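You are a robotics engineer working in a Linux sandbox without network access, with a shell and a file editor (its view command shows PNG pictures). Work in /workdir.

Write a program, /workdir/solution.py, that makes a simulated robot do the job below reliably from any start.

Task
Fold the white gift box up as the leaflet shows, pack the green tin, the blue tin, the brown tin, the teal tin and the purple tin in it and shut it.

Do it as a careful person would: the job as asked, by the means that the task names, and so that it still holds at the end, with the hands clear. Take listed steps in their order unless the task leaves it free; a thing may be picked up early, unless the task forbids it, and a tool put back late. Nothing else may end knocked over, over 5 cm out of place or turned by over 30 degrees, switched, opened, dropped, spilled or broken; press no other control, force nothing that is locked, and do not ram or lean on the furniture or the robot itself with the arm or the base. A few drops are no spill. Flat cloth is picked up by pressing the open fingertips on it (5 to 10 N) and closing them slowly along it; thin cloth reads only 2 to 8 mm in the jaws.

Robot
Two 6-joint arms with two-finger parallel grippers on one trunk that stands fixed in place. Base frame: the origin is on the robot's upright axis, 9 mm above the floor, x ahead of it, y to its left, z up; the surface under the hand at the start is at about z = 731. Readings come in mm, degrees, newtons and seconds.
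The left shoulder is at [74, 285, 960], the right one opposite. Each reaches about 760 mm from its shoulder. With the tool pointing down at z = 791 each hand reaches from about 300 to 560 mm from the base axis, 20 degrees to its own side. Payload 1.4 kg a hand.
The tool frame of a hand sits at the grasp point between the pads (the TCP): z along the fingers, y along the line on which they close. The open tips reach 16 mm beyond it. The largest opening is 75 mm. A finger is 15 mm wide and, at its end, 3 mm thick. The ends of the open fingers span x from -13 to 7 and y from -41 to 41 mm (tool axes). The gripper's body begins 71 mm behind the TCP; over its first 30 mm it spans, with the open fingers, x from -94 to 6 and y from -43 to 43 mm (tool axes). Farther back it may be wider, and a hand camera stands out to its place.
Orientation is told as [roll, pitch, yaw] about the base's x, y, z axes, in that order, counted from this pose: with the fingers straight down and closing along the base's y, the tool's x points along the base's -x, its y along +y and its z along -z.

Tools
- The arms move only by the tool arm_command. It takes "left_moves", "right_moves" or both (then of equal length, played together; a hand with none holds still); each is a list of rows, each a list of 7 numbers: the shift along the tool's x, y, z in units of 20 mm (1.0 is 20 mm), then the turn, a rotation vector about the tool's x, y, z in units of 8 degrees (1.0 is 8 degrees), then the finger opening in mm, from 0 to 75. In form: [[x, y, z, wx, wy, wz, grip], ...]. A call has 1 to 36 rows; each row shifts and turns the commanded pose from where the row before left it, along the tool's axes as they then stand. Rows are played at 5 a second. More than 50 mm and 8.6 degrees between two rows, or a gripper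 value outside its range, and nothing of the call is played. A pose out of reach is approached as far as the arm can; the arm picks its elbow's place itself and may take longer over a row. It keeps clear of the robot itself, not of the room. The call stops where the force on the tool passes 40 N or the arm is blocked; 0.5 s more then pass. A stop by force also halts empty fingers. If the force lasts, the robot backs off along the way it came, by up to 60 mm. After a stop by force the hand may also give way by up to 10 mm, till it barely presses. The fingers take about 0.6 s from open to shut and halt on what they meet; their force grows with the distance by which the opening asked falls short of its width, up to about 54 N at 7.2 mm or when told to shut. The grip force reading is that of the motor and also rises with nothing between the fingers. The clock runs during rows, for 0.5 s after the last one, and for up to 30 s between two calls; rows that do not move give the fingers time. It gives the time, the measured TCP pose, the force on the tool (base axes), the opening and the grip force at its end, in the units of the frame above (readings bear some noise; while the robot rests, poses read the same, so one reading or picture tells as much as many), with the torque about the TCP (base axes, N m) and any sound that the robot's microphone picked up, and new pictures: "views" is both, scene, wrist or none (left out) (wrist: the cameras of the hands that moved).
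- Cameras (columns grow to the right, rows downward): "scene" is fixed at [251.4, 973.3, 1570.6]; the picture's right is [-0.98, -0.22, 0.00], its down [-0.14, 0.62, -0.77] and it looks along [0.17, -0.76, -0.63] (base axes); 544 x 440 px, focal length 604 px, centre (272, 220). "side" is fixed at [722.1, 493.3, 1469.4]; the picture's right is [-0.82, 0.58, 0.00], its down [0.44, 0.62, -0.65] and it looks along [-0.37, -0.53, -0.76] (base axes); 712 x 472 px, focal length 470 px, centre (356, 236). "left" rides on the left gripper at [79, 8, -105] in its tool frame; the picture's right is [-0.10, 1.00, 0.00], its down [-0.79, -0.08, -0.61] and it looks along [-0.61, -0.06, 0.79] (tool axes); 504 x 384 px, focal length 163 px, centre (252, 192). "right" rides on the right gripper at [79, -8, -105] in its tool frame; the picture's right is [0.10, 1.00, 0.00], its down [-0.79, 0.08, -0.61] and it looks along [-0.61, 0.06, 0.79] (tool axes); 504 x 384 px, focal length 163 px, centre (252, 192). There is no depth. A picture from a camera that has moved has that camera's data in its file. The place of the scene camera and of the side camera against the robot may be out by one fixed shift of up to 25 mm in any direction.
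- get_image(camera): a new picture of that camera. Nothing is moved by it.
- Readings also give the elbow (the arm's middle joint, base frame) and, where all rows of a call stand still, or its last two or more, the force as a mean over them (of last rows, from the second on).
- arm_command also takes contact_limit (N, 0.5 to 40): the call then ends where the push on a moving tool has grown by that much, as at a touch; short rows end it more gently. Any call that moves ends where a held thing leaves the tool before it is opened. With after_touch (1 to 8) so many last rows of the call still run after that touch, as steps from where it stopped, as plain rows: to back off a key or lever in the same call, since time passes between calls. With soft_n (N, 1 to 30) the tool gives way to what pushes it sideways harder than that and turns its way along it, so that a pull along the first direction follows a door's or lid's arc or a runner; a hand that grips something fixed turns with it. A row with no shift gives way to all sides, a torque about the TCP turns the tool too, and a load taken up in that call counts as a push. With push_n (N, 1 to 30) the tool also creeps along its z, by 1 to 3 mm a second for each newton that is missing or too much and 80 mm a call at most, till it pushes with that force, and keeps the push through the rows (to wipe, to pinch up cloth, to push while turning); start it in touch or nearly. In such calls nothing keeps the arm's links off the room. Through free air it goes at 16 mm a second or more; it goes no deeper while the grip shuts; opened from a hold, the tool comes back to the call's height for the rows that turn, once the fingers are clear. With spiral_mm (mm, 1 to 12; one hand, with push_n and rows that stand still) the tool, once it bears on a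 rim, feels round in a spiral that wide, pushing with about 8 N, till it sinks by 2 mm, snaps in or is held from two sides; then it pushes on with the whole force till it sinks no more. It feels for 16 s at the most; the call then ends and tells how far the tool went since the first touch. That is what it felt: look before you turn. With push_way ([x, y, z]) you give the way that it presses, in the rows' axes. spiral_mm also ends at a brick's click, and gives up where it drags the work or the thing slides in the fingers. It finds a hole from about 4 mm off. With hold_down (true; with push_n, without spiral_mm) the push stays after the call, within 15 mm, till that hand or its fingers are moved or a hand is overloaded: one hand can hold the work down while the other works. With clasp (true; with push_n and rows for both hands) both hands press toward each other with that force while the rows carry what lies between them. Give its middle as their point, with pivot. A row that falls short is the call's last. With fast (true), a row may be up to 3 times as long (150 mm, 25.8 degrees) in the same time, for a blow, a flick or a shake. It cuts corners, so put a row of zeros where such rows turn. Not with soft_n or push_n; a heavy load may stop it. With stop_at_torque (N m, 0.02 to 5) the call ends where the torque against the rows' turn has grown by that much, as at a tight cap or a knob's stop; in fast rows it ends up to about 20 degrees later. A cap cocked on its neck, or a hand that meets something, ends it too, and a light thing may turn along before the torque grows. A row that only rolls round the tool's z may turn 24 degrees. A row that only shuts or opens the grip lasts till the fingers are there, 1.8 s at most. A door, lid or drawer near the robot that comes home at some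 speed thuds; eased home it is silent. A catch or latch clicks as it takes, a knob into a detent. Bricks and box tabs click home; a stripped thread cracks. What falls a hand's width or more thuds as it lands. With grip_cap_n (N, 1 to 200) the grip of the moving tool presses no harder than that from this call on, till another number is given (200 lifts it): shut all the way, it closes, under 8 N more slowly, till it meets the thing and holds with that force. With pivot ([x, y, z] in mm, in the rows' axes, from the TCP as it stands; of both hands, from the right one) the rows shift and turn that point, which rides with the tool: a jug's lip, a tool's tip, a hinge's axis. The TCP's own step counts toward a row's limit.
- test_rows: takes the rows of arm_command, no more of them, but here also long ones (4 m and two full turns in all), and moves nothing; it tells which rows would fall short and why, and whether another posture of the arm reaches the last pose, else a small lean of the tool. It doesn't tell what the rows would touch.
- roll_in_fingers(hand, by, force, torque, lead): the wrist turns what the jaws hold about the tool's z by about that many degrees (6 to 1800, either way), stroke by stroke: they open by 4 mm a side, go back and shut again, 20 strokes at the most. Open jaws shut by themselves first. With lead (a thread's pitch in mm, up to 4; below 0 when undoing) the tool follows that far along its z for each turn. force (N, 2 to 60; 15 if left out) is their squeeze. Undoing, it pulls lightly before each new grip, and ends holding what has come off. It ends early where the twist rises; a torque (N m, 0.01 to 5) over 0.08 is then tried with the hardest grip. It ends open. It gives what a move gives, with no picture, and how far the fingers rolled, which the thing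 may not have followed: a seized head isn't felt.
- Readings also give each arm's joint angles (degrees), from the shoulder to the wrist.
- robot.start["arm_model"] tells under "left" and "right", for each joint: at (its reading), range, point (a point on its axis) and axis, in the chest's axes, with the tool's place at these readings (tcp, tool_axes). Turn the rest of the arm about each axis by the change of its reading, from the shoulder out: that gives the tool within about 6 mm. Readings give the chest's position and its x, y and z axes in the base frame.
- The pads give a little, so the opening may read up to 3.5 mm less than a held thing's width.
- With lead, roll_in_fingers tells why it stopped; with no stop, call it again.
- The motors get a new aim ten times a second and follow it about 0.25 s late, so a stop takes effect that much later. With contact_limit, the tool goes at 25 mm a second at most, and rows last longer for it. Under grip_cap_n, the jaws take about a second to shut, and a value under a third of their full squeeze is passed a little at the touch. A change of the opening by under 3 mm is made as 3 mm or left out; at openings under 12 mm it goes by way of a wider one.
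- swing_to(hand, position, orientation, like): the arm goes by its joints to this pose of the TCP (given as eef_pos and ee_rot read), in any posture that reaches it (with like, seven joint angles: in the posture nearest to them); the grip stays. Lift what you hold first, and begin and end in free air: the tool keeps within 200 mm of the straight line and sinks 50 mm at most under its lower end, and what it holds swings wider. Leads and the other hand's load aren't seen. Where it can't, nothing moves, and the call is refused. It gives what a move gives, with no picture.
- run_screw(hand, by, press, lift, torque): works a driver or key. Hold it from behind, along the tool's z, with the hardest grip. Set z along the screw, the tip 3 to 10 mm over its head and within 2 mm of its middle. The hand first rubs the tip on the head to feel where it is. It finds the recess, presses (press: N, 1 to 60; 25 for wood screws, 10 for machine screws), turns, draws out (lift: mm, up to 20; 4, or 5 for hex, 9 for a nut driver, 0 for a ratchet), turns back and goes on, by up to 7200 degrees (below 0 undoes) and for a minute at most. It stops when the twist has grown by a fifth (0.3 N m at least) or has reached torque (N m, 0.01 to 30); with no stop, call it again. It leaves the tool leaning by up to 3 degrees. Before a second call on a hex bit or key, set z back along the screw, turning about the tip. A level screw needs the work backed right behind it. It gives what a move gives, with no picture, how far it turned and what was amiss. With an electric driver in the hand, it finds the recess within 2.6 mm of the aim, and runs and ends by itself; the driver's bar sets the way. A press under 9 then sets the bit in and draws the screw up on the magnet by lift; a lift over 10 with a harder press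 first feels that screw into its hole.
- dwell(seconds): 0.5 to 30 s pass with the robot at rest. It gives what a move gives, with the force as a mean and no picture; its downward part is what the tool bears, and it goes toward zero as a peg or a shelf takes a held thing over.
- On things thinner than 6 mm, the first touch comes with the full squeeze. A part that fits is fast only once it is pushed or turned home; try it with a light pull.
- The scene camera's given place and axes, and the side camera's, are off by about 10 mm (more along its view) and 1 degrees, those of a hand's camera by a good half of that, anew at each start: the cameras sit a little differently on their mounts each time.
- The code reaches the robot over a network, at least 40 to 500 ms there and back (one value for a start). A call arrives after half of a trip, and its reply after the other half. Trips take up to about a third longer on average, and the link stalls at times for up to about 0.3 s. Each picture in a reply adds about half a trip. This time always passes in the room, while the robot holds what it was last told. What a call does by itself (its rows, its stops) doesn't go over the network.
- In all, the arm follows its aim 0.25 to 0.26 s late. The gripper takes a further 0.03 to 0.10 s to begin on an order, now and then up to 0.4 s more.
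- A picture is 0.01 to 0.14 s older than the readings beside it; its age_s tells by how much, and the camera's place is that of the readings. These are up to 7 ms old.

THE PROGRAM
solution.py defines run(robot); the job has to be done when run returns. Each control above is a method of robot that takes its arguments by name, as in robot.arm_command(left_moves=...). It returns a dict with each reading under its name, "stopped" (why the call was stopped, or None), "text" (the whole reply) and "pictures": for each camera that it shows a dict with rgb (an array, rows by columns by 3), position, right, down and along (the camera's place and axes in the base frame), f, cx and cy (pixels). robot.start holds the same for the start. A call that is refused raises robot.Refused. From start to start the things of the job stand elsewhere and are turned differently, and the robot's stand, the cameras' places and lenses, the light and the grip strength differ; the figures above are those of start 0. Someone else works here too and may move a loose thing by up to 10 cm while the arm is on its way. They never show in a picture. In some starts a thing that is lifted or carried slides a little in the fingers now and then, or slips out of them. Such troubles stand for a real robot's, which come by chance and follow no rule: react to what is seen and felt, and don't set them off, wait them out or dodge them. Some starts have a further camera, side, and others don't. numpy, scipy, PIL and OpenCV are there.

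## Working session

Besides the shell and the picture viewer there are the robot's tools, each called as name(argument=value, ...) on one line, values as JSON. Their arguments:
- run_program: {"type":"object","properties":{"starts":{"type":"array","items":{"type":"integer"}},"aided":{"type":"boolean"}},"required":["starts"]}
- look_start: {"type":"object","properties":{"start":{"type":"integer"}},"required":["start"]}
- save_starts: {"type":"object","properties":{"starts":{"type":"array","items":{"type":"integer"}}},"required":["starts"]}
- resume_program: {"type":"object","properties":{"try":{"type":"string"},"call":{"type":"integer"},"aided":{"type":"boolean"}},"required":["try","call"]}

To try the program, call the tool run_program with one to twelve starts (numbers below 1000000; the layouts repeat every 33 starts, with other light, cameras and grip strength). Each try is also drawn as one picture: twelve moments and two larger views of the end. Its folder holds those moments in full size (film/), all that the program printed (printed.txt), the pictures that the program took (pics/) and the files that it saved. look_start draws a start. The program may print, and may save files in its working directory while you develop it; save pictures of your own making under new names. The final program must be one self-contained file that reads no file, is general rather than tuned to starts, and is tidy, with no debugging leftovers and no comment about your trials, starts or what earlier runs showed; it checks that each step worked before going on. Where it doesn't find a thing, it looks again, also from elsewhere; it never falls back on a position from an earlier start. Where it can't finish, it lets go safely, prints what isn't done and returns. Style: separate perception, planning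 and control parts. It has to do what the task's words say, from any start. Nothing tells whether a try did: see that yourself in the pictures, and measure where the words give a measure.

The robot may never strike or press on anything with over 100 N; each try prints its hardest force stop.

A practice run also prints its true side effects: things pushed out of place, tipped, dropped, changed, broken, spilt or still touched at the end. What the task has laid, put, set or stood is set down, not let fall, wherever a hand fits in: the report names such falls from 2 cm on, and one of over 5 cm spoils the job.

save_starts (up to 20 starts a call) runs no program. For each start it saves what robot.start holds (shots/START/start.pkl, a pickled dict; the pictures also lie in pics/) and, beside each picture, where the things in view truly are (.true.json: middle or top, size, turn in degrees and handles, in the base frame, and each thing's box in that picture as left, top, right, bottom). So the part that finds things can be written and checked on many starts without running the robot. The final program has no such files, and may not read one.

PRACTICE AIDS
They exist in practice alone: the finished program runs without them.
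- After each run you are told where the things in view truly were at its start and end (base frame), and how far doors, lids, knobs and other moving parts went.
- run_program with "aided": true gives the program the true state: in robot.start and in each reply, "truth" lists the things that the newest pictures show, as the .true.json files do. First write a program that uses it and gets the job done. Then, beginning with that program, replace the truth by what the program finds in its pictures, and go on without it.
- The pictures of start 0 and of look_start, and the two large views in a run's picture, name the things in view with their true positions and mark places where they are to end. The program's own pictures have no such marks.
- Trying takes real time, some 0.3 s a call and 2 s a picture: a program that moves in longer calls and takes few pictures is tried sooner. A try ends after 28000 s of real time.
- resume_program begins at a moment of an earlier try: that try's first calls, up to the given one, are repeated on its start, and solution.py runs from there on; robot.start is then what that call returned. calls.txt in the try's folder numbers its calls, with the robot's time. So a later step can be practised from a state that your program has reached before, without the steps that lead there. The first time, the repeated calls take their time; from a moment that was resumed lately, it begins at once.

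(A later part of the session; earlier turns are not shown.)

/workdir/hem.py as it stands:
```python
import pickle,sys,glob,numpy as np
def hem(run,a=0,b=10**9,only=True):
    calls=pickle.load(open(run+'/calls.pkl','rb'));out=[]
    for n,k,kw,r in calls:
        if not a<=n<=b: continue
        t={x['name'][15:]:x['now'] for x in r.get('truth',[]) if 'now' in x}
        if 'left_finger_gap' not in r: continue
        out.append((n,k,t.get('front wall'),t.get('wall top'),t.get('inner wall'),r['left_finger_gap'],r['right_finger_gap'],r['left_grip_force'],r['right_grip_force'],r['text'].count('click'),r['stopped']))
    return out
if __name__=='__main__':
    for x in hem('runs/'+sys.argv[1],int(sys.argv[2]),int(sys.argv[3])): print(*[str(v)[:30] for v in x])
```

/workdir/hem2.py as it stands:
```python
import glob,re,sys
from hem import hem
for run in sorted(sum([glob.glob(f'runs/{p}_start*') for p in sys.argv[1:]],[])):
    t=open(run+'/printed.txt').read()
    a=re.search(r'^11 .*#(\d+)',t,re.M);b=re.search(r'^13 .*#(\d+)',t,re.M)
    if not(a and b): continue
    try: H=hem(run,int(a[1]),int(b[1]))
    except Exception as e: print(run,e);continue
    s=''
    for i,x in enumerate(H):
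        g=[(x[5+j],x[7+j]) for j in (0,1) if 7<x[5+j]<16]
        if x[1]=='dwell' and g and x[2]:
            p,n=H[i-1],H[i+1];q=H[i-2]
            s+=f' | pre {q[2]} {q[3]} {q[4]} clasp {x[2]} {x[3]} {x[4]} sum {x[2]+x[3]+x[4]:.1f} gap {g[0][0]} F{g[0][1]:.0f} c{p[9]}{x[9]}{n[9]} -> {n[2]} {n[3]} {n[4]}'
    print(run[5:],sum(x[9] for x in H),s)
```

```bash
cd /workdir && python3 sm.py 132 | cut -c1-700 | fold -w 220; cut -c1-200 runs/132_start352/printed.txt | grep -v '^ *$' | head -70; python3 hem2.py 132 | cut -c1-30,95-125,195-230,300-335
```

```text
== 132_start331  0 1#51 (s+55) (s+81) | 2 3 4#183 (s-45) (s-82) | 5 6#270 G[398 85 6] (fe-87) | 7 8 9 10 11#472 !511 ['heard: click, click'] (s+88 s-90 fe+87 fe-90 front88 rim82 inner98) | 12 13 14 15#595 G[400 35 39] (l
id6 wing+93) | 16#655 (wing-89) (wing-91/156) | 17#729 G[403 38 3] (back35 lid14 flap78) | 18 19#913 (be-82/89 back88 lid91 flap78/86) END 1940s 551M cpu 223  | 
== 132_start335  0 1#51 (s+51) (s+82) | 2 3 4#191 (s-76/82) (s-82) | 5 6 7 8 9 10 11#442 !486 ['heard: click, click'] (s+89 s-88 fe+82/90 fe-81/90 front90 rim81 inner98) | 12 13 14 15#569 G[407 36 40] (wing+94) | 16 17#6
60 G[399 34 3] (back35 lid16 flap64/79) (flap87/80) | 18 19#909 (be+81/90 be-79/89 back89 lid91) END 1830s 496M cpu 215  | 
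== 132_start341  0#20 G[379 17 15] [blue, green] (s+9 s-1) | 1#156 !174 ['stopped in row 7 (right hand): the force on the tool passe <stopped in row 7 (right hand): the force on the tool passed > () (s+82) | 2#223 G[375 
15 14] (s-13) | 3 4#314 (s-21) (s-85) | 5 6 7 8 9 10 11#585 !627 ['heard: click, click'] (s+90 s-90 fe+88 fe-91 front89 rim82 inner98) | 12 13#642 G[403 -50 11] (lid3) G[406 -50 11] (lid8) | 14#758 G[396 -70 3] (back40 l
id13) | 15#808 G[397 -8 35] (wing+96) | 16 17#905 G[396 19 1] (back33 flap78) | 18#961 <the teal tin isn't where it should be> () | 19#1132 (be+78/89 back87 lid93 flap77/85) END 2324s 436M cpu 390  | 
== 132_start343  0#20 (s+1 s-2) (s+8) | 1#86 (s+52) (s+81) | 2 3 4 5#249 G[389 94 9] (fe+78) | 6 7 8#348 (be-76) () | 9#402 G[388 93 8] (front51 rim30/23 inner0/9) | 10 11#497 <something is in the way> (front46 inner9) !
584 ['heard: click, click'] (s+88/82 s-89 fe+80/90 fe-79/90 front89 rim81 inner99) | 12 13#602 G[409 120 4] (lid3) (lid9) | 14 15#726 G[397 43 41] (wing+90) () | 16 17#860 G[399 23 1] (back34 lid16 flap75) | 18 19#1048 (
be-79/89 back92 lid87/94 flap76/85) END 2120s 539M cpu 249  | 
== 132_start346  0 1#57 (s+53) (s+81) | 2 3 4 5#230 G[414 80 9] <the two hands can't get there together> (fe+-1) G[410 79 10] <the two hands can't get there together> () G[408 79 10] <the two hands can't get there togeth
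er> () G[395 59 -2] (fe+81) | 6 7 8 9 10 11#557 !601 ['heard: click, click'] (s+90 s-88 fe+90 fe-80/90 front89 rim82 inner99) | 12 13 14 15#682 G[416 24 36] (fe+97/90 wing+91) () | 16 17#820 G[403 21 2] (flap79) | 18#880
 <there is no getting at the purple tin> () | 19#1098 (back90 lid90 flap78/86) END 2159s 492M cpu 285  | 
== 132_start349  0 1#51 (s+55) (s+81) | 2 3 4 5#226 G[427 52 8] (fe+81) | 6 7 8 9 10 11#455 !497 ['heard: click, click'] (s+88/81 s-89 fe+83/90 fe-91 front89 rim82 inner98) | 12 13 14 15#572 G[432 20 41] (wing+88) () | 1
6#667 (wing-84/150) (wing-86/93) (back36) | 17#776 G[407 17 -1] (back31 lid16 flap77) | 18#838 <the purple tin isn't where it should be> () | 19#1017 (be+83/90 back91 lid88/94 flap77/85) END 2045s 453M cpu 240  | 
== 132_start352  0#20 G[384 59 4] [brown, blue] (s+11 s--1) | 1#135 (s+51) (s+81) | 2 3 4#269 (s-76/81) () !357 ['left OOR: row 11 (row 11: the arm would meet the other arm <left hand out of reach, approached as far as t
he arm can: ro> () <right hand would fall short: row 27 (row 27: the arm would m> <right hand would fall short: row 1, 2, 3, 4 (row 1: joint 4 > <right hand would fall short: row 1, 2, 3, 4 (row 1: joint 4 > (s+82/65 s-8
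1) | 5#389 <right hand would fall short: row 1, 2, 3, 4 (row 1: joint 4 > <right hand would fall short: row 1, 2, 3, 4 (row 1: joint 4 > <right hand would fall short: row 1, 2, 3, 4 (row 1: joint 4 > (fe+-7/-1) <right ha
nd would fall short: row 1, 2, 3, 4 (row
== 132_start356  0#20 (s+1 s-0) (s+5) (s+9) | 1#121 (s+58) (s+81) | 2 3 4 5 6 7 8 9 10 11#477 !518 ['heard: click, click'] (s+88 s-87 fe+82/90 fe-90 front89 rim82 inner98) | 12 13#536 G[394 92 7] (fe-81/90 lid7) | 14 15#
617 G[405 31 39] (back46 lid5 wing+94) | 16#679 (back38 lid15 wing-86) (back31/39 lid24/13 wing-92) | 17#745 G[402 31 3] (back41 lid11 flap76) | 18#799 <there is nothing between the fingers> <the purple tin isn't where i
t should be> <the teal tin isn't where it should be> () | 19#956 (be+81/89 back89 lid95 flap75/85) END 1908s 494M cpu 226  | 
== 132_start360  0#20 G[391 97 7] (s+9 s-1) | 1 2 3 4 5 6 7 8 9 10 11#392 !431 ['heard: click, click'] (s+90 s-88 fe+91 fe-81/90 front89 rim82 inner98) | 12 13#451 (lid4) (lid9) | 14 15#556 G[395 39 41] (wing+97/92) | 16
#618 (wing-83) (wing-93) | 17#686 G[403 43 3] (back38 flap82) | 18#746 <stopped in row 7 (right hand): the held thing left the tool;> () | 19#950 (be+82/89 be-81/89 back88 lid92) END 1983s 471M cpu 246  | 
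== 132_start366  0#20 G[375 -25 15] [teal, blue] <the lid lies under the robot's chest> (s+0 s-1) G[381 -45 13] (s+9) | 1 2 3 4 5 6 7 8#388 (be-76) () | 9 10 11#527 !566 ['heard: click, click'] (s+90 s-90 fe+89 fe-91 fro
nt89 rim84 inner98) | 12 13#584 G[389 -114 4] (fe-97/90 lid7/29) | 14#642 G[425 -114 9] (back26) G[385 50 10] (back41 lid15) | 15#744 G[397 31 39] (back46 lid8/14 wing+96) | 16#802 (back40 wing-90) (flap0/-8) | 17#872 G[
402 31 4] (flap46/79) (back34 lid13) (back27/32 lid19/13 flap58/80) (lid13 flap82) | 18 19#1197 (be+81/89 be-82/89 back88 lid92) END 2488s 477M cpu 432  | 
  survey #20 box[324 139 730 0] err[2 -0 -6 -1]
  tins br[485 -85]e2 te[607 -122]e7 bl[353 -115]e2 gr[240 -118]e0 pu[561 5]e6
0 loosening side+ #20
  goal [384 59 4] ['brown', 'blue']
    r[160 -223](30,15,0) #23 [215 -293 0]
     brown  [214 -294 -0] e6
    r[28 -254](-60,-0,0) #43 [-19 -332 -1]
     blue  [-19 -332 -1] e8
    r[0 -165](90,-0,0) #66  1.2 2.7
    r[0 -165](90,-0,0) #86  0.3 1.0
  moved #98 box[384 63 735 4] err[1 -5 -1 -1]
    l[110 -30](60,-0,0) #101  0.6
    r[-149 -60](90,30,-6) #108  -0.8
  check #135 box[383 64 735 4] err[-1 -3 -1 -1] side+=11/10 side-=-1/1
1 raising side+ #135
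    r[-78 0](60,20,0) #138  -1.0
    l[149 60](90,-0,6) #145  0.7
  check #168 box[380 63 735 5] err[-1 -4 -1 -0] side+=51/51
    r[-78 60](120,-0,0) #171  -0.4
    l[134 30](-90,15,-6) other arm=1 #178 
  check #197 box[379 62 735 5] err[-2 -5 -1 -0] side+=81/81
2 loosening side- #197
    r[-110 0](90,-0,0) #200  0.2
    l[92 30](-90,15,-6) #207 
  check #234 box[380 63 735 5] err[-1 -4 -1 -0] side+=76/75 side-=11/14
3 raising side+ #234
    r[-78 30](120,-0,0) #237  0.4
    l[117 0](-90,15,-6) #244 
  check #269 box[379 63 735 5] err[-2 -4 -1 -1] side+=82/81
4 raising side- #269
    r[48 -60](120,34,-0) #272  -2.3
    l[-149 0](-90,42,6) #279  0.8
  check #304 box[378 62 735 5] err[-3 -5 -1 -1] side-=76/81
    l[62 0](-40,20,0) #307  0.1
    r[-117 -60](90,42,-6) #314 
  check #339 box[378 62 735 5] err[-3 -5 -1 -1] side-=77/83
    r[62 0](60,20,0) #342  -0.4
   !! 357 ['left OOR: row 11 (row 11: the arm would meet the other arm; short by 5.0 mm and 0.0 degrees)']
    l[-117 60](-90,30,6) #349 
raising side-: left hand out of reach, approached as far as the arm can: row 11 (row 11: the arm would meet the other arm; short by 5.0 mm and 0.0 degrees)
  check #369 box[370 28 735 2] err[-0 -2 -1 -1] side-=74/83
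    l[48 60](-40,-0,0) #372  9.2
raising side-: right hand would fall short: row 27 (row 27: the arm would meet the robot's body; short by 9.0 mm and 1.0 degrees; no clear posture reaches the last pose from here; it does with the too
raising side-: right hand would fall short: row 1, 2, 3, 4 (row 1: joint 4 at its end (1 is at the shoulder); short by 27.0 mm and 6.0 degrees; no clear posture reaches the last pose from here; it doe
raising side-: right hand would fall short: row 1, 2, 3, 4 (row 1: joint 4 at its end (1 is at the shoulder); short by 27.0 mm and 6.0 degrees; no clear posture reaches the last pose from here; it doe
  check #389 box[377 25 735 2] err[-3 -5 -1 -1] side+=82/65 side-=81/83
5 folding front ear+ #389
folding front ear+: right hand would fall short: row 1, 2, 3, 4 (row 1: joint 4 at its end (1 is at the shoulder); short by 27.0 mm and 6.0 degrees; no clear posture reaches the last pose from here; i
folding front ear+: right hand would fall short: row 1, 2, 3, 4 (row 1: joint 4 at its end (1 is at the shoulder); short by 27.0 mm and 6.0 degrees; no clear posture reaches the last pose from here; i
folding front ear+: right hand would fall short: row 1, 2, 3, 4 (row 1: joint 4 at its end (1 is at the shoulder); short by 27.0 mm and 6.0 degrees; no clear posture reaches the last pose from here; i
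  check #396 box[377 25 735 2] err[-3 -5 -1 -1] side+=82/65 front ear+=-7/-1
folding front ear+: right hand would fall short: row 1, 2, 3, 4 (row 1: joint 4 at its end (1 is at the shoulder); short by 27.0 mm and 6.0 degrees; no clear posture reaches the last pose from here; i
folding front ear+: right hand would fall short: row 1, 2, 3, 4 (row 1: joint 4 at its end (1 is at the shoulder); short by 27.0 mm and 6.0 degrees; no clear posture reaches the last pose from here; i
folding front ear+: right hand would fall short: row 1, 2, 3, 4 (row 1: joint 4 at its end (1 is at the shoulder); short by 27.0 mm and 6.0 degrees; no clear posture reaches the last pose from here; i
  check #403 box[377 25 735 2] err[-3 -5 -1 -1] side+=82/65 front ear+=-7/-1
folding front ear+: right hand would fall short: row 1, 2, 3, 4 (row 1: joint 4 at its end (1 is at the shoulder); short by 27.0 mm and 6.0 degrees; no clear posture reaches the last pose from here; i
folding front ear+: right hand would fall short: row 1, 2, 3, 4 (row 1: joint 4 at its end (1 is at the shoulder); short by 27.0 mm and 6.0 degrees; no clear posture reaches the last pose from here; i
folding front ear+: right hand would fall short: row 1, 2, 3, 4 (row 1: joint 4 at its end (1 is at the shoulder); short by 27.0 mm and 6.0 degrees; no clear posture reaches the last pose from here; i
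  check #410 box[377 25 735 2] err[-3 -5 -1 -1] side+=82/65 front ear+=-7/-1
folding front ear+: right hand would fall short: row 1, 2, 3, 4 (row 1: joint 4 at its end (1 is at the shoulder); short by 27.0 mm and 6.0 degrees; no clear posture reaches the last pose from here; i
folding front ear+: right hand would fall short: row 1, 2, 3, 4 (row 1: joint 4 at its end (1 is at the shoulder); short by 27.0 mm and 6.0 degrees; no clear posture reaches the last pose from here; i
folding front ear+: right hand would fall short: row 1, 2, 3, 4 (row 1: joint 4 at its end (1 is at the shoulder); short by 27.0 mm and 6.0 degrees; no clear posture reaches the last pose from here; i
  check #417 box[377 25 735 2] err[-3 -5 -1 -1] side+=82/65 front ear+=-7/-1
folding front ear+: right hand would fall short: row 1, 2, 3, 4 (row 1: joint 4 at its end (1 is at the shoulder); short by 27.0 mm and 6.0 degrees; no clear posture reaches the last pose from here; i
folding front ear+: right hand would fall short: row 1, 2, 3, 4 (row 1: joint 4 at its end (1 is at the shoulder); short by 27.0 mm and 6.0 degrees; no clear posture reaches the last pose from here; i
folding front ear+: right hand would fall short: row 1, 2, 3, 4 (row 1: joint 4 at its end (1 is at the shoulder); short by 27.0 mm and 6.0 degrees; no clear posture reaches the last pose from here; i
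  check #424 box[377 25 735 2] err[-3 -5 -1 -1] side+=82/65 front ear+=-7/-1
folding front ear+: right hand would fall short: row 1, 2, 3, 4 (row 1: joint 4 at its end (1 is at the shoulder); short by 27.0 mm and 6.0 degrees; no clear posture reaches the last pose from here; i
folding front ear+: right hand would fall short: row 1, 2, 3, 4 (row 1: joint 4 at its end (1 is at the shoulder); short by 27.0 mm and 6.0 degrees; no clear posture reaches the last pose from here; i
folding front ear+: right hand would fall short: row 1, 2, 3, 4 (row 1: joint 4 at its end (1 is at the shoulder); short by 27.0 mm and 6.0 degrees; no clear posture reaches the last pose from here; i
132_start331 2  | pre 88.3 93. 81.2 99.3 | pre 90.6 74.0 106. pre 90.6 81.2 99.3 clasp 89.5 81.2 
132_start335 2  | pre 88.0 87. 71.5 108.6 | pre 90.6 71.4 1084 | pre 90.6 71.7 108.5 clasp 89.5 8
132_start341 2  | pre 88.5 97. 77.4 103.0 | pre 90.6 77.0 1030 | pre 90.6 77.5 103.0 clasp 90.1 8
132_start343 2  | pre 88.4 95. 81.9 98.6 | pre 90.6 74.4 105.| pre 90.6 81.9 98.6 clasp 90.6 81.9
132_start346 2  | pre 88.5 97. 78.8 101.7 | pre 90.6 78.4 1027 | pre 90.6 78.8 101.7 clasp 89.5 8
132_start349 2  | pre 88.4 93. 75.9 104.4 | pre 90.6 75.7 1040 | pre 90.6 76.0 104.3 clasp 89.5 8
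132_start356 2  | pre 88.3 93. 81.6 99.1 | pre 90.6 74.7 105.| pre 90.6 81.5 99.1 clasp 89.6 81.6
132_start360 2  | pre 88.4 92. 81.1 99.6 | pre 90.6 79.3 101.| pre 90.6 81.1 99.6 clasp 89.5 82.3
132_start366 2  | pre 88.5 97. 83.6 97.0 | pre 90.6 71.8 108. pre 90.6 83.6 97.0 clasp 89.4 84.0 
```

```bash
cd /workdir && ls src && wc -l src/*.py && cat src/f_ctl.py
```

```text
a_geom.py
b_arm.py
c_box.py
d_see.py
d_seeb.py
d_seec.py
e_plan.py
e_strokes.py
e_tsteps.py
f_ctl.py
g_job.py
   126 src/a_geom.py
   159 src/b_arm.py
    68 src/c_box.py
   474 src/d_see.py
   155 src/d_seeb.py
   144 src/d_seec.py
   289 src/e_plan.py
   506 src/e_strokes.py
   291 src/e_tsteps.py
   140 src/f_ctl.py
   355 src/g_job.py
  2707 total

# ---------------------------------------------------------------------------
# Control
# ---------------------------------------------------------------------------

class Rig:
    """Turns aims into rows, making up for the arms' errors, friction and softness."""

    def __init__(self, robot):
        self.robot, self.reply, self.stop, self.clicks = robot, robot.start, None, 0
        self.arms = {name: ArmModel(name, robot.start) for name in HANDS}
        self.estimator = Estimator(self.arms)
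        self.commanded = {name: tool_reading(self.reply, name) for name in HANDS}
        self.lag = {name: np.zeros(6) for name in HANDS}
        self.trim = {name: np.zeros(6) for name in HANDS}
        self.aim = {name: Aim(self.tool(name), self.gap(name)) for name in HANDS}
        self.wanted = {name: self.joints(name) for name in HANDS}

    def load(self, name):
        """Torques (N m) that bear on the joints, from how far they trail their commands."""
        read, commanded = self.arms[name].solve(np.array([tool_reading(self.reply, name), self.commanded[name]]))[0]
        return ArmModel.STIFFNESS * (read - commanded)

    def joints(self, name):
        return self.arms[name].solve(tool_reading(self.reply, name))[0] + ArmModel.FLEX * self.load(name)

    def tool(self, name):
        return self.estimator.tool(name, self.joints(name))

    def gap(self, name):
        return self.reply[name + "_finger_gap"]

    def force(self, name):
        """The force on the fingertips that best explains the load on the joints."""
        arm, weights = self.arms[name], 1 / (ArmModel.FRICTION * ArmModel.STIFFNESS)
        rates = arm.levers(self.joints(name))[0]
        return np.linalg.lstsq(rates * weights[:, None], self.load(name) * weights, rcond=None)[0]

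    def view(self, camera):
        pictures = self.reply.get("pictures") or {}
        if camera not in pictures:
            pictures = self._listen(self.robot.get_image(camera=camera))["pictures"]
        return View(camera, pictures[camera], {name: self.joints(name) for name in HANDS},
                    {name: self.gap(name) for name in HANDS})

    def _command_for(self, name, aim):
        arm, joints = self.arms[name], self.estimator.readings_for(name, aim.tool)
        travel = joints - self.wanted[name]
        self.wanted[name] = joints
        self.lag[name] = np.clip(self.lag[name] + travel / 0.3, -1, 1)
        self.trim[name] *= np.exp(-np.abs(travel).max() / 10)
        return arm.chain(joints + arm.FRICTION * self.lag[name] + self.trim[name]
                         + arm.give(joints, aim.force, aim.torque))[0]

    def _send(self, orders):
        """Play orders, each a commanded pose and an opening for each moving hand. Gives those that a stop left over."""
        moves, poses, before = {}, dict(self.commanded), {name: self.joints(name) for name in orders[0]}
        for order in orders:
            for name, (there, gap) in order.items():
                here, poses[name] = poses[name], there
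                row = [*apply(inverse(here), there[:3, 3]) / 20, *rotation_between(here, there) / 8, gap]
                moves.setdefault(name + "_moves", []).append([float(value) for value in row])
        verdict = self._listen(self.robot.test_rows(**moves))["text"]
        if "would fall short" in verdict:
            raise self._broken_off(verdict)
        self.commanded = poses
        self._take(self.robot.arm_command(**moves))
        for name, joints in before.items():
            self.estimator.arm_moved(name, np.abs(self.joints(name) - joints).max())
        if not self.stop:
            return []
        idle = {name: (poses[name], self.aim[name].opening()) for name in HANDS}
        row = re.search(r"row (\d+)", self.stop)
        return [{**idle, **order} for order in orders[min(int(row[1]) if row else 36, len(orders)) - 1:]]

    def _listen(self, reply):
        self.clicks += reply["text"].count("click")
        return reply

    def _take(self, reply):
        """After any stop, the next rows of both hands count from where they are."""
        self.reply = self._listen(reply)
        self.stop = reply["stopped"] or "".join(re.findall(".*out of reach.*", reply["text"]))
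        if self.stop:
            self.commanded = {name: tool_reading(reply, name) for name in HANDS}

    def _broken_off(self, reason):
        """Take the hands' present state as their aims."""
        self.aim = {name: Aim(self.tool(name), self.gap(name), self.force(name), shut=self.gap(name) < CARD)
                    for name in HANDS}
        self.trim = {name: np.zeros(6) for name in HANDS}
        return Trouble(reason)

    @staticmethod
    def _eased(poses, order, millimetres):
        """Orders that lead from these poses to an order in small enough steps."""
        count = max(steps_between(poses[name], goal, millimetres, 8.4) for name, (goal, _) in order.items())
        return [{name: (blend(poses[name], goal, k / count), gap) for name, (goal, gap) in order.items()}
                for k in range(1, count + 1)]

    def play(self, paths, holding=False):
        """Lead each hand through its aims. Card that slides between the fingers is reported
        as a lost load, which only counts when `holding`."""
        orders, poses = [], dict(self.commanded)
        for leg in range(max(map(len, paths.values()))):
            ends = {name: path[min(leg, len(path) - 1)] for name, path in paths.items()}
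            count = max(max(steps_between(self.aim[name].tool, end.tool, end.stride, 7.5),
                            int(np.ceil(abs(end.gap - self.aim[name].gap) / end.stride))) for name, end in ends.items())
            for k in range(1, count + 1):
                aims = {name: self.aim[name].toward(end, k / count) for name, end in ends.items()}
                order = {name: (self._command_for(name, aim), aim.opening()) for name, aim in aims.items()}
                orders += self._eased(poses, order, 48)
                poses.update({name: goal for name, (goal, _) in order.items()})
            self.aim.update(ends)
        stops = 0
        while orders:
            rest, orders = self._send(orders[:36]), orders[36:]
            if rest:
                stops += 1
                if holding or stops > 6 or "held thing" not in self.stop:
                    raise self._broken_off(self.stop)
                orders = (self._eased(self.commanded, rest[0], 20)
                          + [{**rest[0], **order} for order in rest[1:] + orders])

    def wait(self, seconds):
        self._take(self.robot.dwell(seconds=seconds))
        if self.stop:
            raise self._broken_off(self.stop)

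    def miss(self, name):
        return apply(self.aim[name].tool, (0, 0, FINGER_END)) - apply(self.tool(name), (0, 0, FINGER_END))

    def settle(self, name, tolerance=1.5, tries=3):
        """Take out what friction has left between a free hand and its aim."""
        for _ in range(tries):
            if np.linalg.norm(self.miss(name)) < tolerance:
                return
            self.trim[name] += 0.7 * np.clip(self.wanted[name] - self.joints(name), -2, 2)
            self.play({name: [self.aim[name]]})
```

```bash
cd /workdir && cat src/g_job.py
```

```text
class Job:
    """Makes the strokes one after another and checks what each has done."""

    ATTEMPTS, ZEALS = 4, (1, 1.15, 1, 0.85, 1.3, 1.1, 1)
    LOOKOUTS = (None, 0), ("right", -200), ("left", 0), ("right", 0), ("right", -340), ("left", 190)

    def __init__(self, robot):
        self.rig, self.cameras = Rig(robot), list(robot.start["pictures"])
        self.eyes = [vec(*picture["position"])
                     for name, picture in robot.start["pictures"].items() if name not in HANDS]
        self.estimator = self.rig.estimator
        self.scene, self.steps = Scene(self.estimator), folding_steps()
        self.engaged, self.tried, self.setbacks, self.doing = [], [], {}, "looking for the box"

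    def run(self):
        self.survey()
        for step in self.steps[:-1]:
            self.fold(step)
        self.pack()
        self.check([OPEN_LID])
        self.fold(self.steps[-1])

    # Looking

    def planner(self):
        return Planner(self.scene)

    def views(self):
        return [self.rig.view(camera) for camera in self.cameras]

    def glance(self, hand):
        """A picture from a hand's camera. If the box doesn't fit it, all cameras look for the box."""
        view = self.rig.view(hand)
        if self.scene.other_places([view]) or self.scene.follow_box(view) < POOR_FIT:
            if not self.scene.find_box([self.rig.view(camera) for camera in self.cameras if camera != hand] + [view]):
                raise Trouble("the box isn't where it should be")
        return view

    def look(self, without=(), missing=()):
        """Find the box, but for what hangs on some creases, and the tins with all cameras: from where
        the hands wait and, while the box or one of the missing tins isn't seen, from other places."""
        found = []
        for hand, along in self.LOOKOUTS:
            if hand:
                self.attempt(partial(self.rest, other_hand(hand)),
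                             partial(self.look_over, hand, apply(self.estimator.box(), (-40, along, 0))))
            views = self.views()
            if self.scene.find_box(views, without):
                found = views
                self.scene.follow_tins(views)
                if all(colour in self.scene.tin_places() for colour in missing):
                    break
        if not found:
            raise Trouble("the box is nowhere to be seen")
        return found

    def survey(self):
        for facing in (0, 35, -35):
            if facing:
                self.rig.play({hand: [Aim(tool_at(apply(self.rig.tool(hand), TIPS), attitude(facing, 15), TIPS), OPEN)]
                               for hand in HANDS[:1]})
            views = self.views()
            if self.scene.find_blank(views):
                break
        else:
            raise Trouble("the box is nowhere to be seen")
        self.scene.survey(views)
        for along in ((190, -200), (40, -340)):
            for hand, offset in zip(HANDS, along):
                self.look_over(hand, apply(self.estimator.box(), offset * EY))
            self.scene.survey([self.rig.view(hand) for hand in HANDS])
        self.rest(*HANDS)
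        self.scene.survey(self.views())

    def look_over(self, hand, point):
        """Bring a hand's camera to where it sees across the bench past a point."""
        across, planner = self.scene.bench.frame[:3, 0], self.planner()
        spots = [point + (x, y, height) for height, x, y in product((210, 290), (-30, 30, -90), (0, -70, 70, -140))]
        self.go_to(planner.best(lookouts(planner, point + 190 * across, spots), [hand], self.others()))

    def check(self, scans):
        """Read off the pictures which of these angles the creases have."""
        self.scene.read_angles(self.look(scans[0][0]), scans)

    # Moving

    def others(self):
        planner = self.planner()
        return {other_hand(hand): planner.spheres(hand, self.rig.commanded[hand], self.rig.tool(hand))
                for hand in HANDS}

    def go_to(self, choice):
        hand, aim = choice.hand, choice.hover.aim(choice.attitude).placed(self.estimator.box())
        now = self.rig.aim[hand]
        if steps_between(now.tool, aim.tool, 20, 6) > 1:
            way = self.planner().way(hand, now.tool, aim.tool, max(aim.gap, now.gap), self.others()[hand])
            self.rig.play({hand: [Aim(tool, aim.gap) for tool in way[2::3]] + [aim]})

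    def rest(self, *hands):
        for hand in hands:
            self.go_to(resting_place(self.planner(), hand, self.eyes, self.others()))

    def make_way(self, choice):
        """Have the other hand wait clear of a stroke."""
        planner, idle = self.planner(), other_hand(choice.hand)
        taken = np.vstack([self.others()[idle],
                           *planner.spheres(choice.hand, planner.commands(choice.hand, choice.tools), choice.tools)])
        self.go_to(resting_place(planner, idle, self.eyes, {idle: taken}))

    def approach(self, choice):
        """Go to where a stroke begins and make sure that the box is still where it was planned for."""
        before, self.tried = self.estimator.box(), [(choice.hand, choice.tools[0])]
        self.go_to(choice)
        view = self.glance(choice.hand)
        if steps_between(before, self.estimator.box(), 25, 8) > 1:
            raise Trouble("the box has moved")
        return view

    def follow(self, choice, helper=None, partner=None, holding=False):
        """Lead a hand through its marks. A helper braces against its push; a partner moves along with it."""
        rig, paths = self.rig, {}
        movers, braced = [choice] + [partner] * bool(partner), helper and rig.aim[helper.hand]
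        self.engaged += movers
        for marks in zip(*[[mover.hover] + mover.marks for mover in movers]):
            for mover, mark in zip(movers, marks):
                paths.setdefault(mover.hand, []).append(mark.aim(mover.attitude).placed(self.estimator.box()))
            mark, aim = marks[0], paths[choice.hand][-1]
            if helper:
                box = self.estimator.box()
                force = mark.support * braced.force - (1 - mark.support / 2) * aim.force * (1, 1, 0)
                paths.setdefault(helper.hand, []).append(
                    Aim(box @ mark.carry @ inverse(box) @ braced.tool, braced.gap, force, shut=braced.shut))
            if mark.then:
                rig.play(paths, holding)
                paths = {}
            if mark.then == "settle":
                rig.settle(choice.hand)
            elif mark.then == "feel":
                for mover, mark in zip(movers, marks):
                    self.feel(mover, mark)
            elif mark.then == "alone":
                self.let_go(helper)
                helper = None
            elif isinstance(mark.then, str):
                self.make_sure(choice.hand, mark.then)
            elif mark.then:
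                rig.wait(mark.then)
        if paths:
            rig.play(paths)

    def make_sure(self, hand, state):
        """Break a stroke off unless the readings show a hand in this state."""
        aim, miss = self.rig.aim[hand], self.rig.miss(hand)
        _, along, up = miss @ self.estimator.box()[:3, :3]
        state == "gripped" or print("     miss", miss @ self.estimator.box()[:3, :3])  # DEV
        if state == "gripped" and self.rig.gap(hand) < aim.opening() + 0.8:
            raise Trouble("there is nothing between the fingers")
        if state == "arrived" and miss @ unit(aim.force) > 12 or state == "sunk" and up < -5:
            raise Trouble("something is in the way")
        if state == "borne" and max(abs(along), abs(up)) > 6:
            raise Trouble("the fingertips don't rest where they should")

    def feel(self, choice, mark):
        """Correct the height by fingertips that bear on the bench, going lower if they don't yet."""
        for _ in range(2):
            if self.estimator.feel(choice.hand, self.rig.joints(choice.hand), mark.spot, mark.point[2]) > -3:
                return
            self.rig.play({choice.hand: [mark.aim(choice.attitude).placed(self.estimator.box())]})

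    def unload(self, hand):
        """Take the load off a hand where it is."""
        aim = self.rig.aim[hand]
        if aim.force.any():
            idle = Aim(self.rig.tool(hand), aim.gap, shut=aim.shut)
            self.rig.play({hand: [aim.toward(idle, share) for share in (0.4, 0.8, 1)]})

    def let_go(self, choice):
        """Free a hand from what it touches. A tin in its fingers is set down first."""
        hand, rig, box = choice.hand, self.rig, self.estimator.box()
        self.engaged = [other for other in self.engaged if other is not choice]
        self.unload(hand)
        aim, tool = rig.aim[hand], rig.tool(hand)
        gripping = rig.gap(hand) > aim.opening() + 0.8
        if gripping and hasattr(choice, "level"):
            tool[2, 3] = box[2, 3] + choice.level + 8
        gap = min(OPEN, rig.gap(hand) + 16) if gripping or 0 < aim.gap < 15 else aim.gap
        away = box[:3, :3] @ choice.away if choice.away else -70 * tool[:3, 2]
        rig.play({hand: [Aim(tool, aim.gap, shut=aim.shut, stride=8), Aim(tool, gap, stride=8),
                         Aim(pose(None, away) @ tool, gap, stride=15)]})

    def clear_hands(self, *first):
        """Free both hands and bring them to rest. A hand that is hindered tries again once the other has gone."""
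        engaged = self.engaged[::-1]
        hands = dict.fromkeys([*first, *(choice.hand for choice in engaged), *HANDS])
        moves = ([partial(self.unload, choice.hand) for choice in engaged]
                 + [partial(self.let_go, choice) for choice in engaged]
                 + [partial(self.rest, hand) for hand in hands])
        for _ in range(2):
            moves = [move for move in moves if not self.attempt(move)]

    def attempt(self, *actions):
        """Whether these actions go through, one after another."""
        try:
            for action in actions:
                action()
        except Trouble as trouble:
            print(f"{self.doing}: {trouble}")
            return False
        return True

    def perform(self, choice, **how):
        self.follow(choice, **how)
        self.engaged = [other for other in self.engaged if other is how.get("helper")]

    # Folding

    def fold(self, step):
        """Try a step till it holds, each time in another way and with another push."""
        for tries, zeal in enumerate(self.ZEALS):
            margin = step.margin if tries < 2 else 0
            for earlier in () if self.done(step, margin) else step.needs:
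                self.fold(earlier)
            if self.done(step, margin):
                return
            self.doing, self.scene.setbacks = step.label, self.setbacks.setdefault(step, [])
            self.attempt(partial(self.make_room, step), partial(self.make_strokes, step, zeal))
            self.estimator.expect_shift(4, 2)
            self.clear_hands()
            self.check(step.scans)
            if not self.done(step, margin):
                self.setbacks[step] += self.tried
                step.strokes, step.otherwise = step.otherwise, step.strokes
        if not self.done(step, 0):
            raise Trouble("the fold doesn't hold")

    def done(self, step, margin):
        return step.done(self.estimator.angles(), self.rig.clicks, margin)

    def make_strokes(self, step, zeal):
        choice, helper, _ = plan_step(self.planner(), step)
        if hasattr(choice, "y"):
            choice.marks = choice.script(helper.y - choice.y)
        choice.marks = [mark.but(force=mark.force * (zeal, zeal, 1)) for mark in choice.marks]
        self.make_way(helper or choice)
        if helper:
            self.approach(helper)
            self.follow(helper)
            self.expect(helper.bends, 6)
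        self.approach(choice)
        self.perform(choice, helper=helper)
        self.expect(step.leaves, 6)
        step.silent_turns -= 1
        self.unload(other_hand(choice.hand))
        self.rest(choice.hand)

    def expect(self, angles, spread):
        for name, angle in angles.items():
            self.estimator.expect_angle(name, angle, spread)

    def has_room(self, steps):
        """Whether the first of these steps can be made here, and with it those that work on the same part."""
        together = {raise_front: 3, bend_rim: 2, loosen_lid: 2}.get(steps[0].strokes, 1)
        angles = accumulate([step.leaves for step in steps], lambda bent, more: {**bent, **more},
                            initial=self.estimator.angles())
        return all(step_cost(Planner(self.scene, angles=bent), step) < FAIR
                   for step, bent in zip(steps[:together], angles))

    def make_room(self, step):
        """Where a step is hard to make, move the box, and first the tins that are in its way.
        The box trails the soft arms, so each further move aims farther beyond the goal."""
        alike = [step] + [later for later in self.steps[self.steps.index(step) + 1:]
                          if later.suits == step.suits and not self.done(later, 0)]
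        if self.has_room(alike):
            return
        goal, colours, swept = better_place(self.scene, alike)
        for colour in colours:
            self.move_tin(colour, lambda: tin_parking(self.scene, colour, swept, self.scene.loose[colour]))
        for moves in range(4):
            near = steps_between(self.estimator.box(), goal, 9, 3)
            if near == 1 or moves and near < 4 and self.has_room(alike):
                return
            choice, partner, _ = box_move(self.planner(), blend(self.estimator.box(), goal, 1 + 0.8 * moves / near))
            self.make_way(choice)
            for mover in filter(None, (choice, partner)):
                self.approach(mover)
            self.perform(choice, partner=partner)
            self.estimator.expect_shift(10, 4, goal)
            self.clear_hands(choice.hand)
            self.look()

    # Packing

    def inspect(self, view, colour):
        """Find a tin in a close picture; says whether it and any that crowd it are as they were thought to be."""
        scene, expected = self.scene, self.scene.tin_places()[colour]
        if not scene.sight_tin([view], colour, expected + square_grid(5, 130)):
            raise Trouble(f"the {colour} tin isn't where it should be")
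        places = scene.tin_places()
        crowd = [name for name in places if np.linalg.norm(places[name] - places[colour]) < 1.8 * TIN_RADIUS]
        return (all([scene.examine_tin(view, name) for name in crowd if name == colour or name in scene.loose])
                and np.linalg.norm(scene.tin_places()[colour] - expected) < 15)

    def move_tin(self, colour, plan):
        """Make a planned stroke on a tin once the hand's camera has seen it as the plan has it,
        and see where the stroke has left it. Where there is no plan, a close look may show why."""
        scene = self.scene
        for _ in range(self.ATTEMPTS):
            try:
                choice = plan()
            except OutOfReach:
                choice = tin_lookout(scene, colour)
            self.make_way(choice)
            as_planned = self.inspect(self.approach(choice), colour)
            if colour in scene.packed:
                return
            if as_planned and not choice.script:
                break
            if as_planned:
                choice.marks = choice.script(apply(inverse(self.estimator.box()), scene.loose[colour]))
                self.perform(choice, holding=True)
                scene.on_edge.pop(colour, None)
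                scene.note_tin(colour, apply(self.estimator.box(), choice.goal))
                self.inspect(self.glance(choice.hand), colour)
                return
        raise Trouble(f"there is no getting at the {colour} tin")

    def pack(self):
        scene, failures = self.scene, dict.fromkeys(TIN_HUES, 0)
        for _ in range(6 * len(TIN_HUES)):
            if len(scene.packed) == len(TIN_HUES):
                return self.clear_hands()
            front = apply(self.estimator.box(), (-40, -150, 0))
            colour = min((name for name in TIN_HUES if name not in scene.packed),
                         key=lambda name: 150 * failures[name] + np.linalg.norm(scene.loose.get(name, front) - front))
            self.doing, scene.setbacks = f"packing the {colour} tin", self.setbacks.setdefault(colour, [])
            move = partial(self.move_tin, colour, partial(tin_packing, scene, colour))
            if colour not in scene.loose or not self.attempt(move):
                failures[colour] += 1
                scene.setbacks += self.tried
                self.clear_hands()
                scene.note_tin(colour, None)
                self.look(missing=[colour])
        raise Trouble("it can't be got into the box")


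def run(robot):
    job = Job(robot)
    try:
        job.run()
    except (Trouble, robot.Refused) as trouble:
        print(f"Not done from {job.doing} on: {trouble}")
        with suppress(robot.Refused):
            job.clear_hands()
```

```bash
cd /workdir && ls runs | tail -12 && R=$(ls -d runs/132*352*) && grep -n "" $R/printed.txt | sed -n 1,90p | cut -c1-260
```

```text
130_start317
131_start267
132_start331
132_start335
132_start341
132_start343
132_start346
132_start349
132_start352
132_start356
132_start360
132_start366
1:  survey #20 box[324 139 730 0] err[2 -0 -6 -1]
2:  tins br[485 -85]e2 te[607 -122]e7 bl[353 -115]e2 gr[240 -118]e0 pu[561 5]e6
3:0 loosening side+ #20
4:  goal [384 59 4] ['brown', 'blue']
5:    r[160 -223](30,15,0) #23 [215 -293 0]
6:     brown  [214 -294 -0] e6
7:    r[28 -254](-60,-0,0) #43 [-19 -332 -1]
8:     blue  [-19 -332 -1] e8
9:    r[0 -165](90,-0,0) #66  1.2 2.7
10:    r[0 -165](90,-0,0) #86  0.3 1.0
11:  moved #98 box[384 63 735 4] err[1 -5 -1 -1]
12:    l[110 -30](60,-0,0) #101  0.6
13:    r[-149 -60](90,30,-6) #108  -0.8
14:  check #135 box[383 64 735 4] err[-1 -3 -1 -1] side+=11/10 side-=-1/1
15:1 raising side+ #135
16:    r[-78 0](60,20,0) #138  -1.0
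17:    l[149 60](90,-0,6) #145  0.7
18:  check #168 box[380 63 735 5] err[-1 -4 -1 -0] side+=51/51
19:    r[-78 60](120,-0,0) #171  -0.4
20:    l[134 30](-90,15,-6) other arm=1 #178 
21:  check #197 box[379 62 735 5] err[-2 -5 -1 -0] side+=81/81
22:2 loosening side- #197
23:    r[-110 0](90,-0,0) #200  0.2
24:    l[92 30](-90,15,-6) #207 
25:  check #234 box[380 63 735 5] err[-1 -4 -1 -0] side+=76/75 side-=11/14
26:3 raising side+ #234
27:    r[-78 30](120,-0,0) #237  0.4
28:    l[117 0](-90,15,-6) #244 
29:  check #269 box[379 63 735 5] err[-2 -4 -1 -1] side+=82/81
30:4 raising side- #269
31:    r[48 -60](120,34,-0) #272  -2.3
32:    l[-149 0](-90,42,6) #279  0.8
33:  check #304 box[378 62 735 5] err[-3 -5 -1 -1] side-=76/81
34:    l[62 0](-40,20,0) #307  0.1
35:    r[-117 -60](90,42,-6) #314 
36:  check #339 box[378 62 735 5] err[-3 -5 -1 -1] side-=77/83
37:    r[62 0](60,20,0) #342  -0.4
38:   !! 357 ['left OOR: row 11 (row 11: the arm would meet the other arm; short by 5.0 mm and 0.0 degrees)']
39:    l[-117 60](-90,30,6) #349 
40:raising side-: left hand out of reach, approached as far as the arm can: row 11 (row 11: the arm would meet the other arm; short by 5.0 mm and 0.0 degrees)
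41:  check #369 box[370 28 735 2] err[-0 -2 -1 -1] side-=74/83
42:    l[48 60](-40,-0,0) #372  9.2
43:raising side-: right hand would fall short: row 27 (row 27: the arm would meet the robot's body; short by 9.0 mm and 1.0 degrees; no clear posture reaches the last pose from here; it does with the tool turned by [-10.0, 9.0, 7.0] degrees about the base axes
44:raising side-: right hand would fall short: row 1, 2, 3, 4 (row 1: joint 4 at its end (1 is at the shoulder); short by 27.0 mm and 6.0 degrees; no clear posture reaches the last pose from here; it does with the tool turned by [-8.0, -13.0, -2.0] degrees abo
45:raising side-: right hand would fall short: row 1, 2, 3, 4 (row 1: joint 4 at its end (1 is at the shoulder); short by 27.0 mm and 6.0 degrees; no clear posture reaches the last pose from here; it does with the tool turned by [-8.0, -13.0, -2.0] degrees abo
46:  check #389 box[377 25 735 2] err[-3 -5 -1 -1] side+=82/65 side-=81/83
47:5 folding front ear+ #389
48:folding front ear+: right hand would fall short: row 1, 2, 3, 4 (row 1: joint 4 at its end (1 is at the shoulder); short by 27.0 mm and 6.0 degrees; no clear posture reaches the last pose from here; it does with the tool turned by [-8.0, -13.0, -2.0] degree
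49:folding front ear+: right hand would fall short: row 1, 2, 3, 4 (row 1: joint 4 at its end (1 is at the shoulder); short by 27.0 mm and 6.0 degrees; no clear posture reaches the last pose from here; it does with the tool turned by [-8.0, -13.0, -2.0] degree
50:folding front ear+: right hand would fall short: row 1, 2, 3, 4 (row 1: joint 4 at its end (1 is at the shoulder); short by 27.0 mm and 6.0 degrees; no clear posture reaches the last pose from here; it does with the tool turned by [-8.0, -13.0, -2.0] degree
51:  check #396 box[377 25 735 2] err[-3 -5 -1 -1] side+=82/65 front ear+=-7/-1
52:folding front ear+: right hand would fall short: row 1, 2, 3, 4 (row 1: joint 4 at its end (1 is at the shoulder); short by 27.0 mm and 6.0 degrees; no clear posture reaches the last pose from here; it does with the tool turned by [-8.0, -13.0, -2.0] degree
53:folding front ear+: right hand would fall short: row 1, 2, 3, 4 (row 1: joint 4 at its end (1 is at the shoulder); short by 27.0 mm and 6.0 degrees; no clear posture reaches the last pose from here; it does with the tool turned by [-8.0, -13.0, -2.0] degree
54:folding front ear+: right hand would fall short: row 1, 2, 3, 4 (row 1: joint 4 at its end (1 is at the shoulder); short by 27.0 mm and 6.0 degrees; no clear posture reaches the last pose from here; it does with the tool turned by [-8.0, -13.0, -2.0] degree
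55:  check #403 box[377 25 735 2] err[-3 -5 -1 -1] side+=82/65 front ear+=-7/-1
56:folding front ear+: right hand would fall short: row 1, 2, 3, 4 (row 1: joint 4 at its end (1 is at the shoulder); short by 27.0 mm and 6.0 degrees; no clear posture reaches the last pose from here; it does with the tool turned by [-8.0, -13.0, -2.0] degree
57:folding front ear+: right hand would fall short: row 1, 2, 3, 4 (row 1: joint 4 at its end (1 is at the shoulder); short by 27.0 mm and 6.0 degrees; no clear posture reaches the last pose from here; it does with the tool turned by [-8.0, -13.0, -2.0] degree
58:folding front ear+: right hand would fall short: row 1, 2, 3, 4 (row 1: joint 4 at its end (1 is at the shoulder); short by 27.0 mm and 6.0 degrees; no clear posture reaches the last pose from here; it does with the tool turned by [-8.0, -13.0, -2.0] degree
59:  check #410 box[377 25 735 2] err[-3 -5 -1 -1] side+=82/65 front ear+=-7/-1
60:folding front ear+: right hand would fall short: row 1, 2, 3, 4 (row 1: joint 4 at its end (1 is at the shoulder); short by 27.0 mm and 6.0 degrees; no clear posture reaches the last pose from here; it does with the tool turned by [-8.0, -13.0, -2.0] degree
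61:folding front ear+: right hand would fall short: row 1, 2, 3, 4 (row 1: joint 4 at its end (1 is at the shoulder); short by 27.0 mm and 6.0 degrees; no clear posture reaches the last pose from here; it does with the tool turned by [-8.0, -13.0, -2.0] degree
62:folding front ear+: right hand would fall short: row 1, 2, 3, 4 (row 1: joint 4 at its end (1 is at the shoulder); short by 27.0 mm and 6.0 degrees; no clear posture reaches the last pose from here; it does with the tool turned by [-8.0, -13.0, -2.0] degree
63:  check #417 box[377 25 735 2] err[-3 -5 -1 -1] side+=82/65 front ear+=-7/-1
64:folding front ear+: right hand would fall short: row 1, 2, 3, 4 (row 1: joint 4 at its end (1 is at the shoulder); short by 27.0 mm and 6.0 degrees; no clear posture reaches the last pose from here; it does with the tool turned by [-8.0, -13.0, -2.0] degree
65:folding front ear+: right hand would fall short: row 1, 2, 3, 4 (row 1: joint 4 at its end (1 is at the shoulder); short by 27.0 mm and 6.0 degrees; no clear posture reaches the last pose from here; it does with the tool turned by [-8.0, -13.0, -2.0] degree
66:folding front ear+: right hand would fall short: row 1, 2, 3, 4 (row 1: joint 4 at its end (1 is at the shoulder); short by 27.0 mm and 6.0 degrees; no clear posture reaches the last pose from here; it does with the tool turned by [-8.0, -13.0, -2.0] degree
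67:  check #424 box[377 25 735 2] err[-3 -5 -1 -1] side+=82/65 front ear+=-7/-1
68:folding front ear+: right hand would fall short: row 1, 2, 3, 4 (row 1: joint 4 at its end (1 is at the shoulder); short by 27.0 mm and 6.0 degrees; no clear posture reaches the last pose from here; it does with the tool turned by [-8.0, -13.0, -2.0] degree
69:folding front ear+: right hand would fall short: row 1, 2, 3, 4 (row 1: joint 4 at its end (1 is at the shoulder); short by 27.0 mm and 6.0 degrees; no clear posture reaches the last pose from here; it does with the tool turned by [-8.0, -13.0, -2.0] degree
70:folding front ear+: right hand would fall short: row 1, 2, 3, 4 (row 1: joint 4 at its end (1 is at the shoulder); short by 27.0 mm and 6.0 degrees; no clear posture reaches the last pose from here; it does with the tool turned by [-8.0, -13.0, -2.0] degree
71:  check #431 box[376 25 735 2] err[-4 -5 -1 -1] side+=82/65 front ear+=-7/-1
72:folding front ear+: right hand would fall short: row 1, 2, 3, 4 (row 1: joint 4 at its end (1 is at the shoulder); short by 27.0 mm and 6.0 degrees; no clear posture reaches the last pose from here; it does with the tool turned by [-8.0, -13.0, -2.0] degree
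73:folding front ear+: right hand would fall short: row 1, 2, 3, 4 (row 1: joint 4 at its end (1 is at the shoulder); short by 27.0 mm and 6.0 degrees; no clear posture reaches the last pose from here; it does with the tool turned by [-8.0, -13.0, -2.0] degree
74:folding front ear+: right hand would fall short: row 1, 2, 3, 4 (row 1: joint 4 at its end (1 is at the shoulder); short by 27.0 mm and 6.0 degrees; no clear posture reaches the last pose from here; it does with the tool turned by [-8.0, -13.0, -2.0] degree
75:  check #438 box[376 25 735 2] err[-4 -5 -1 -1] side+=82/65 front ear+=-7/-1
76:Not done from folding front ear+ on: the fold doesn't hold
77:folding front ear+: right hand would fall short: row 1, 2, 3, 4 (row 1: joint 4 at its end (1 is at the shoulder); short by 27.0 mm and 6.0 degrees; no clear posture reaches the last pose from here; it does with the tool turned by [-8.0, -13.0, -2.0] degree
78:folding front ear+: right hand would fall short: row 1, 2, 3, 4 (row 1: joint 4 at its end (1 is at the shoulder); short by 27.0 mm and 6.0 degrees; no clear posture reaches the last pose from here; it does with the tool turned by [-8.0, -13.0, -2.0] degree
79:END 930s 436M cpu 150s calls 440 views 109 right hand would fall short: row 1, 2, 3, 4 (row 1
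80:                                                                                                                                                                                                                                                                 
```

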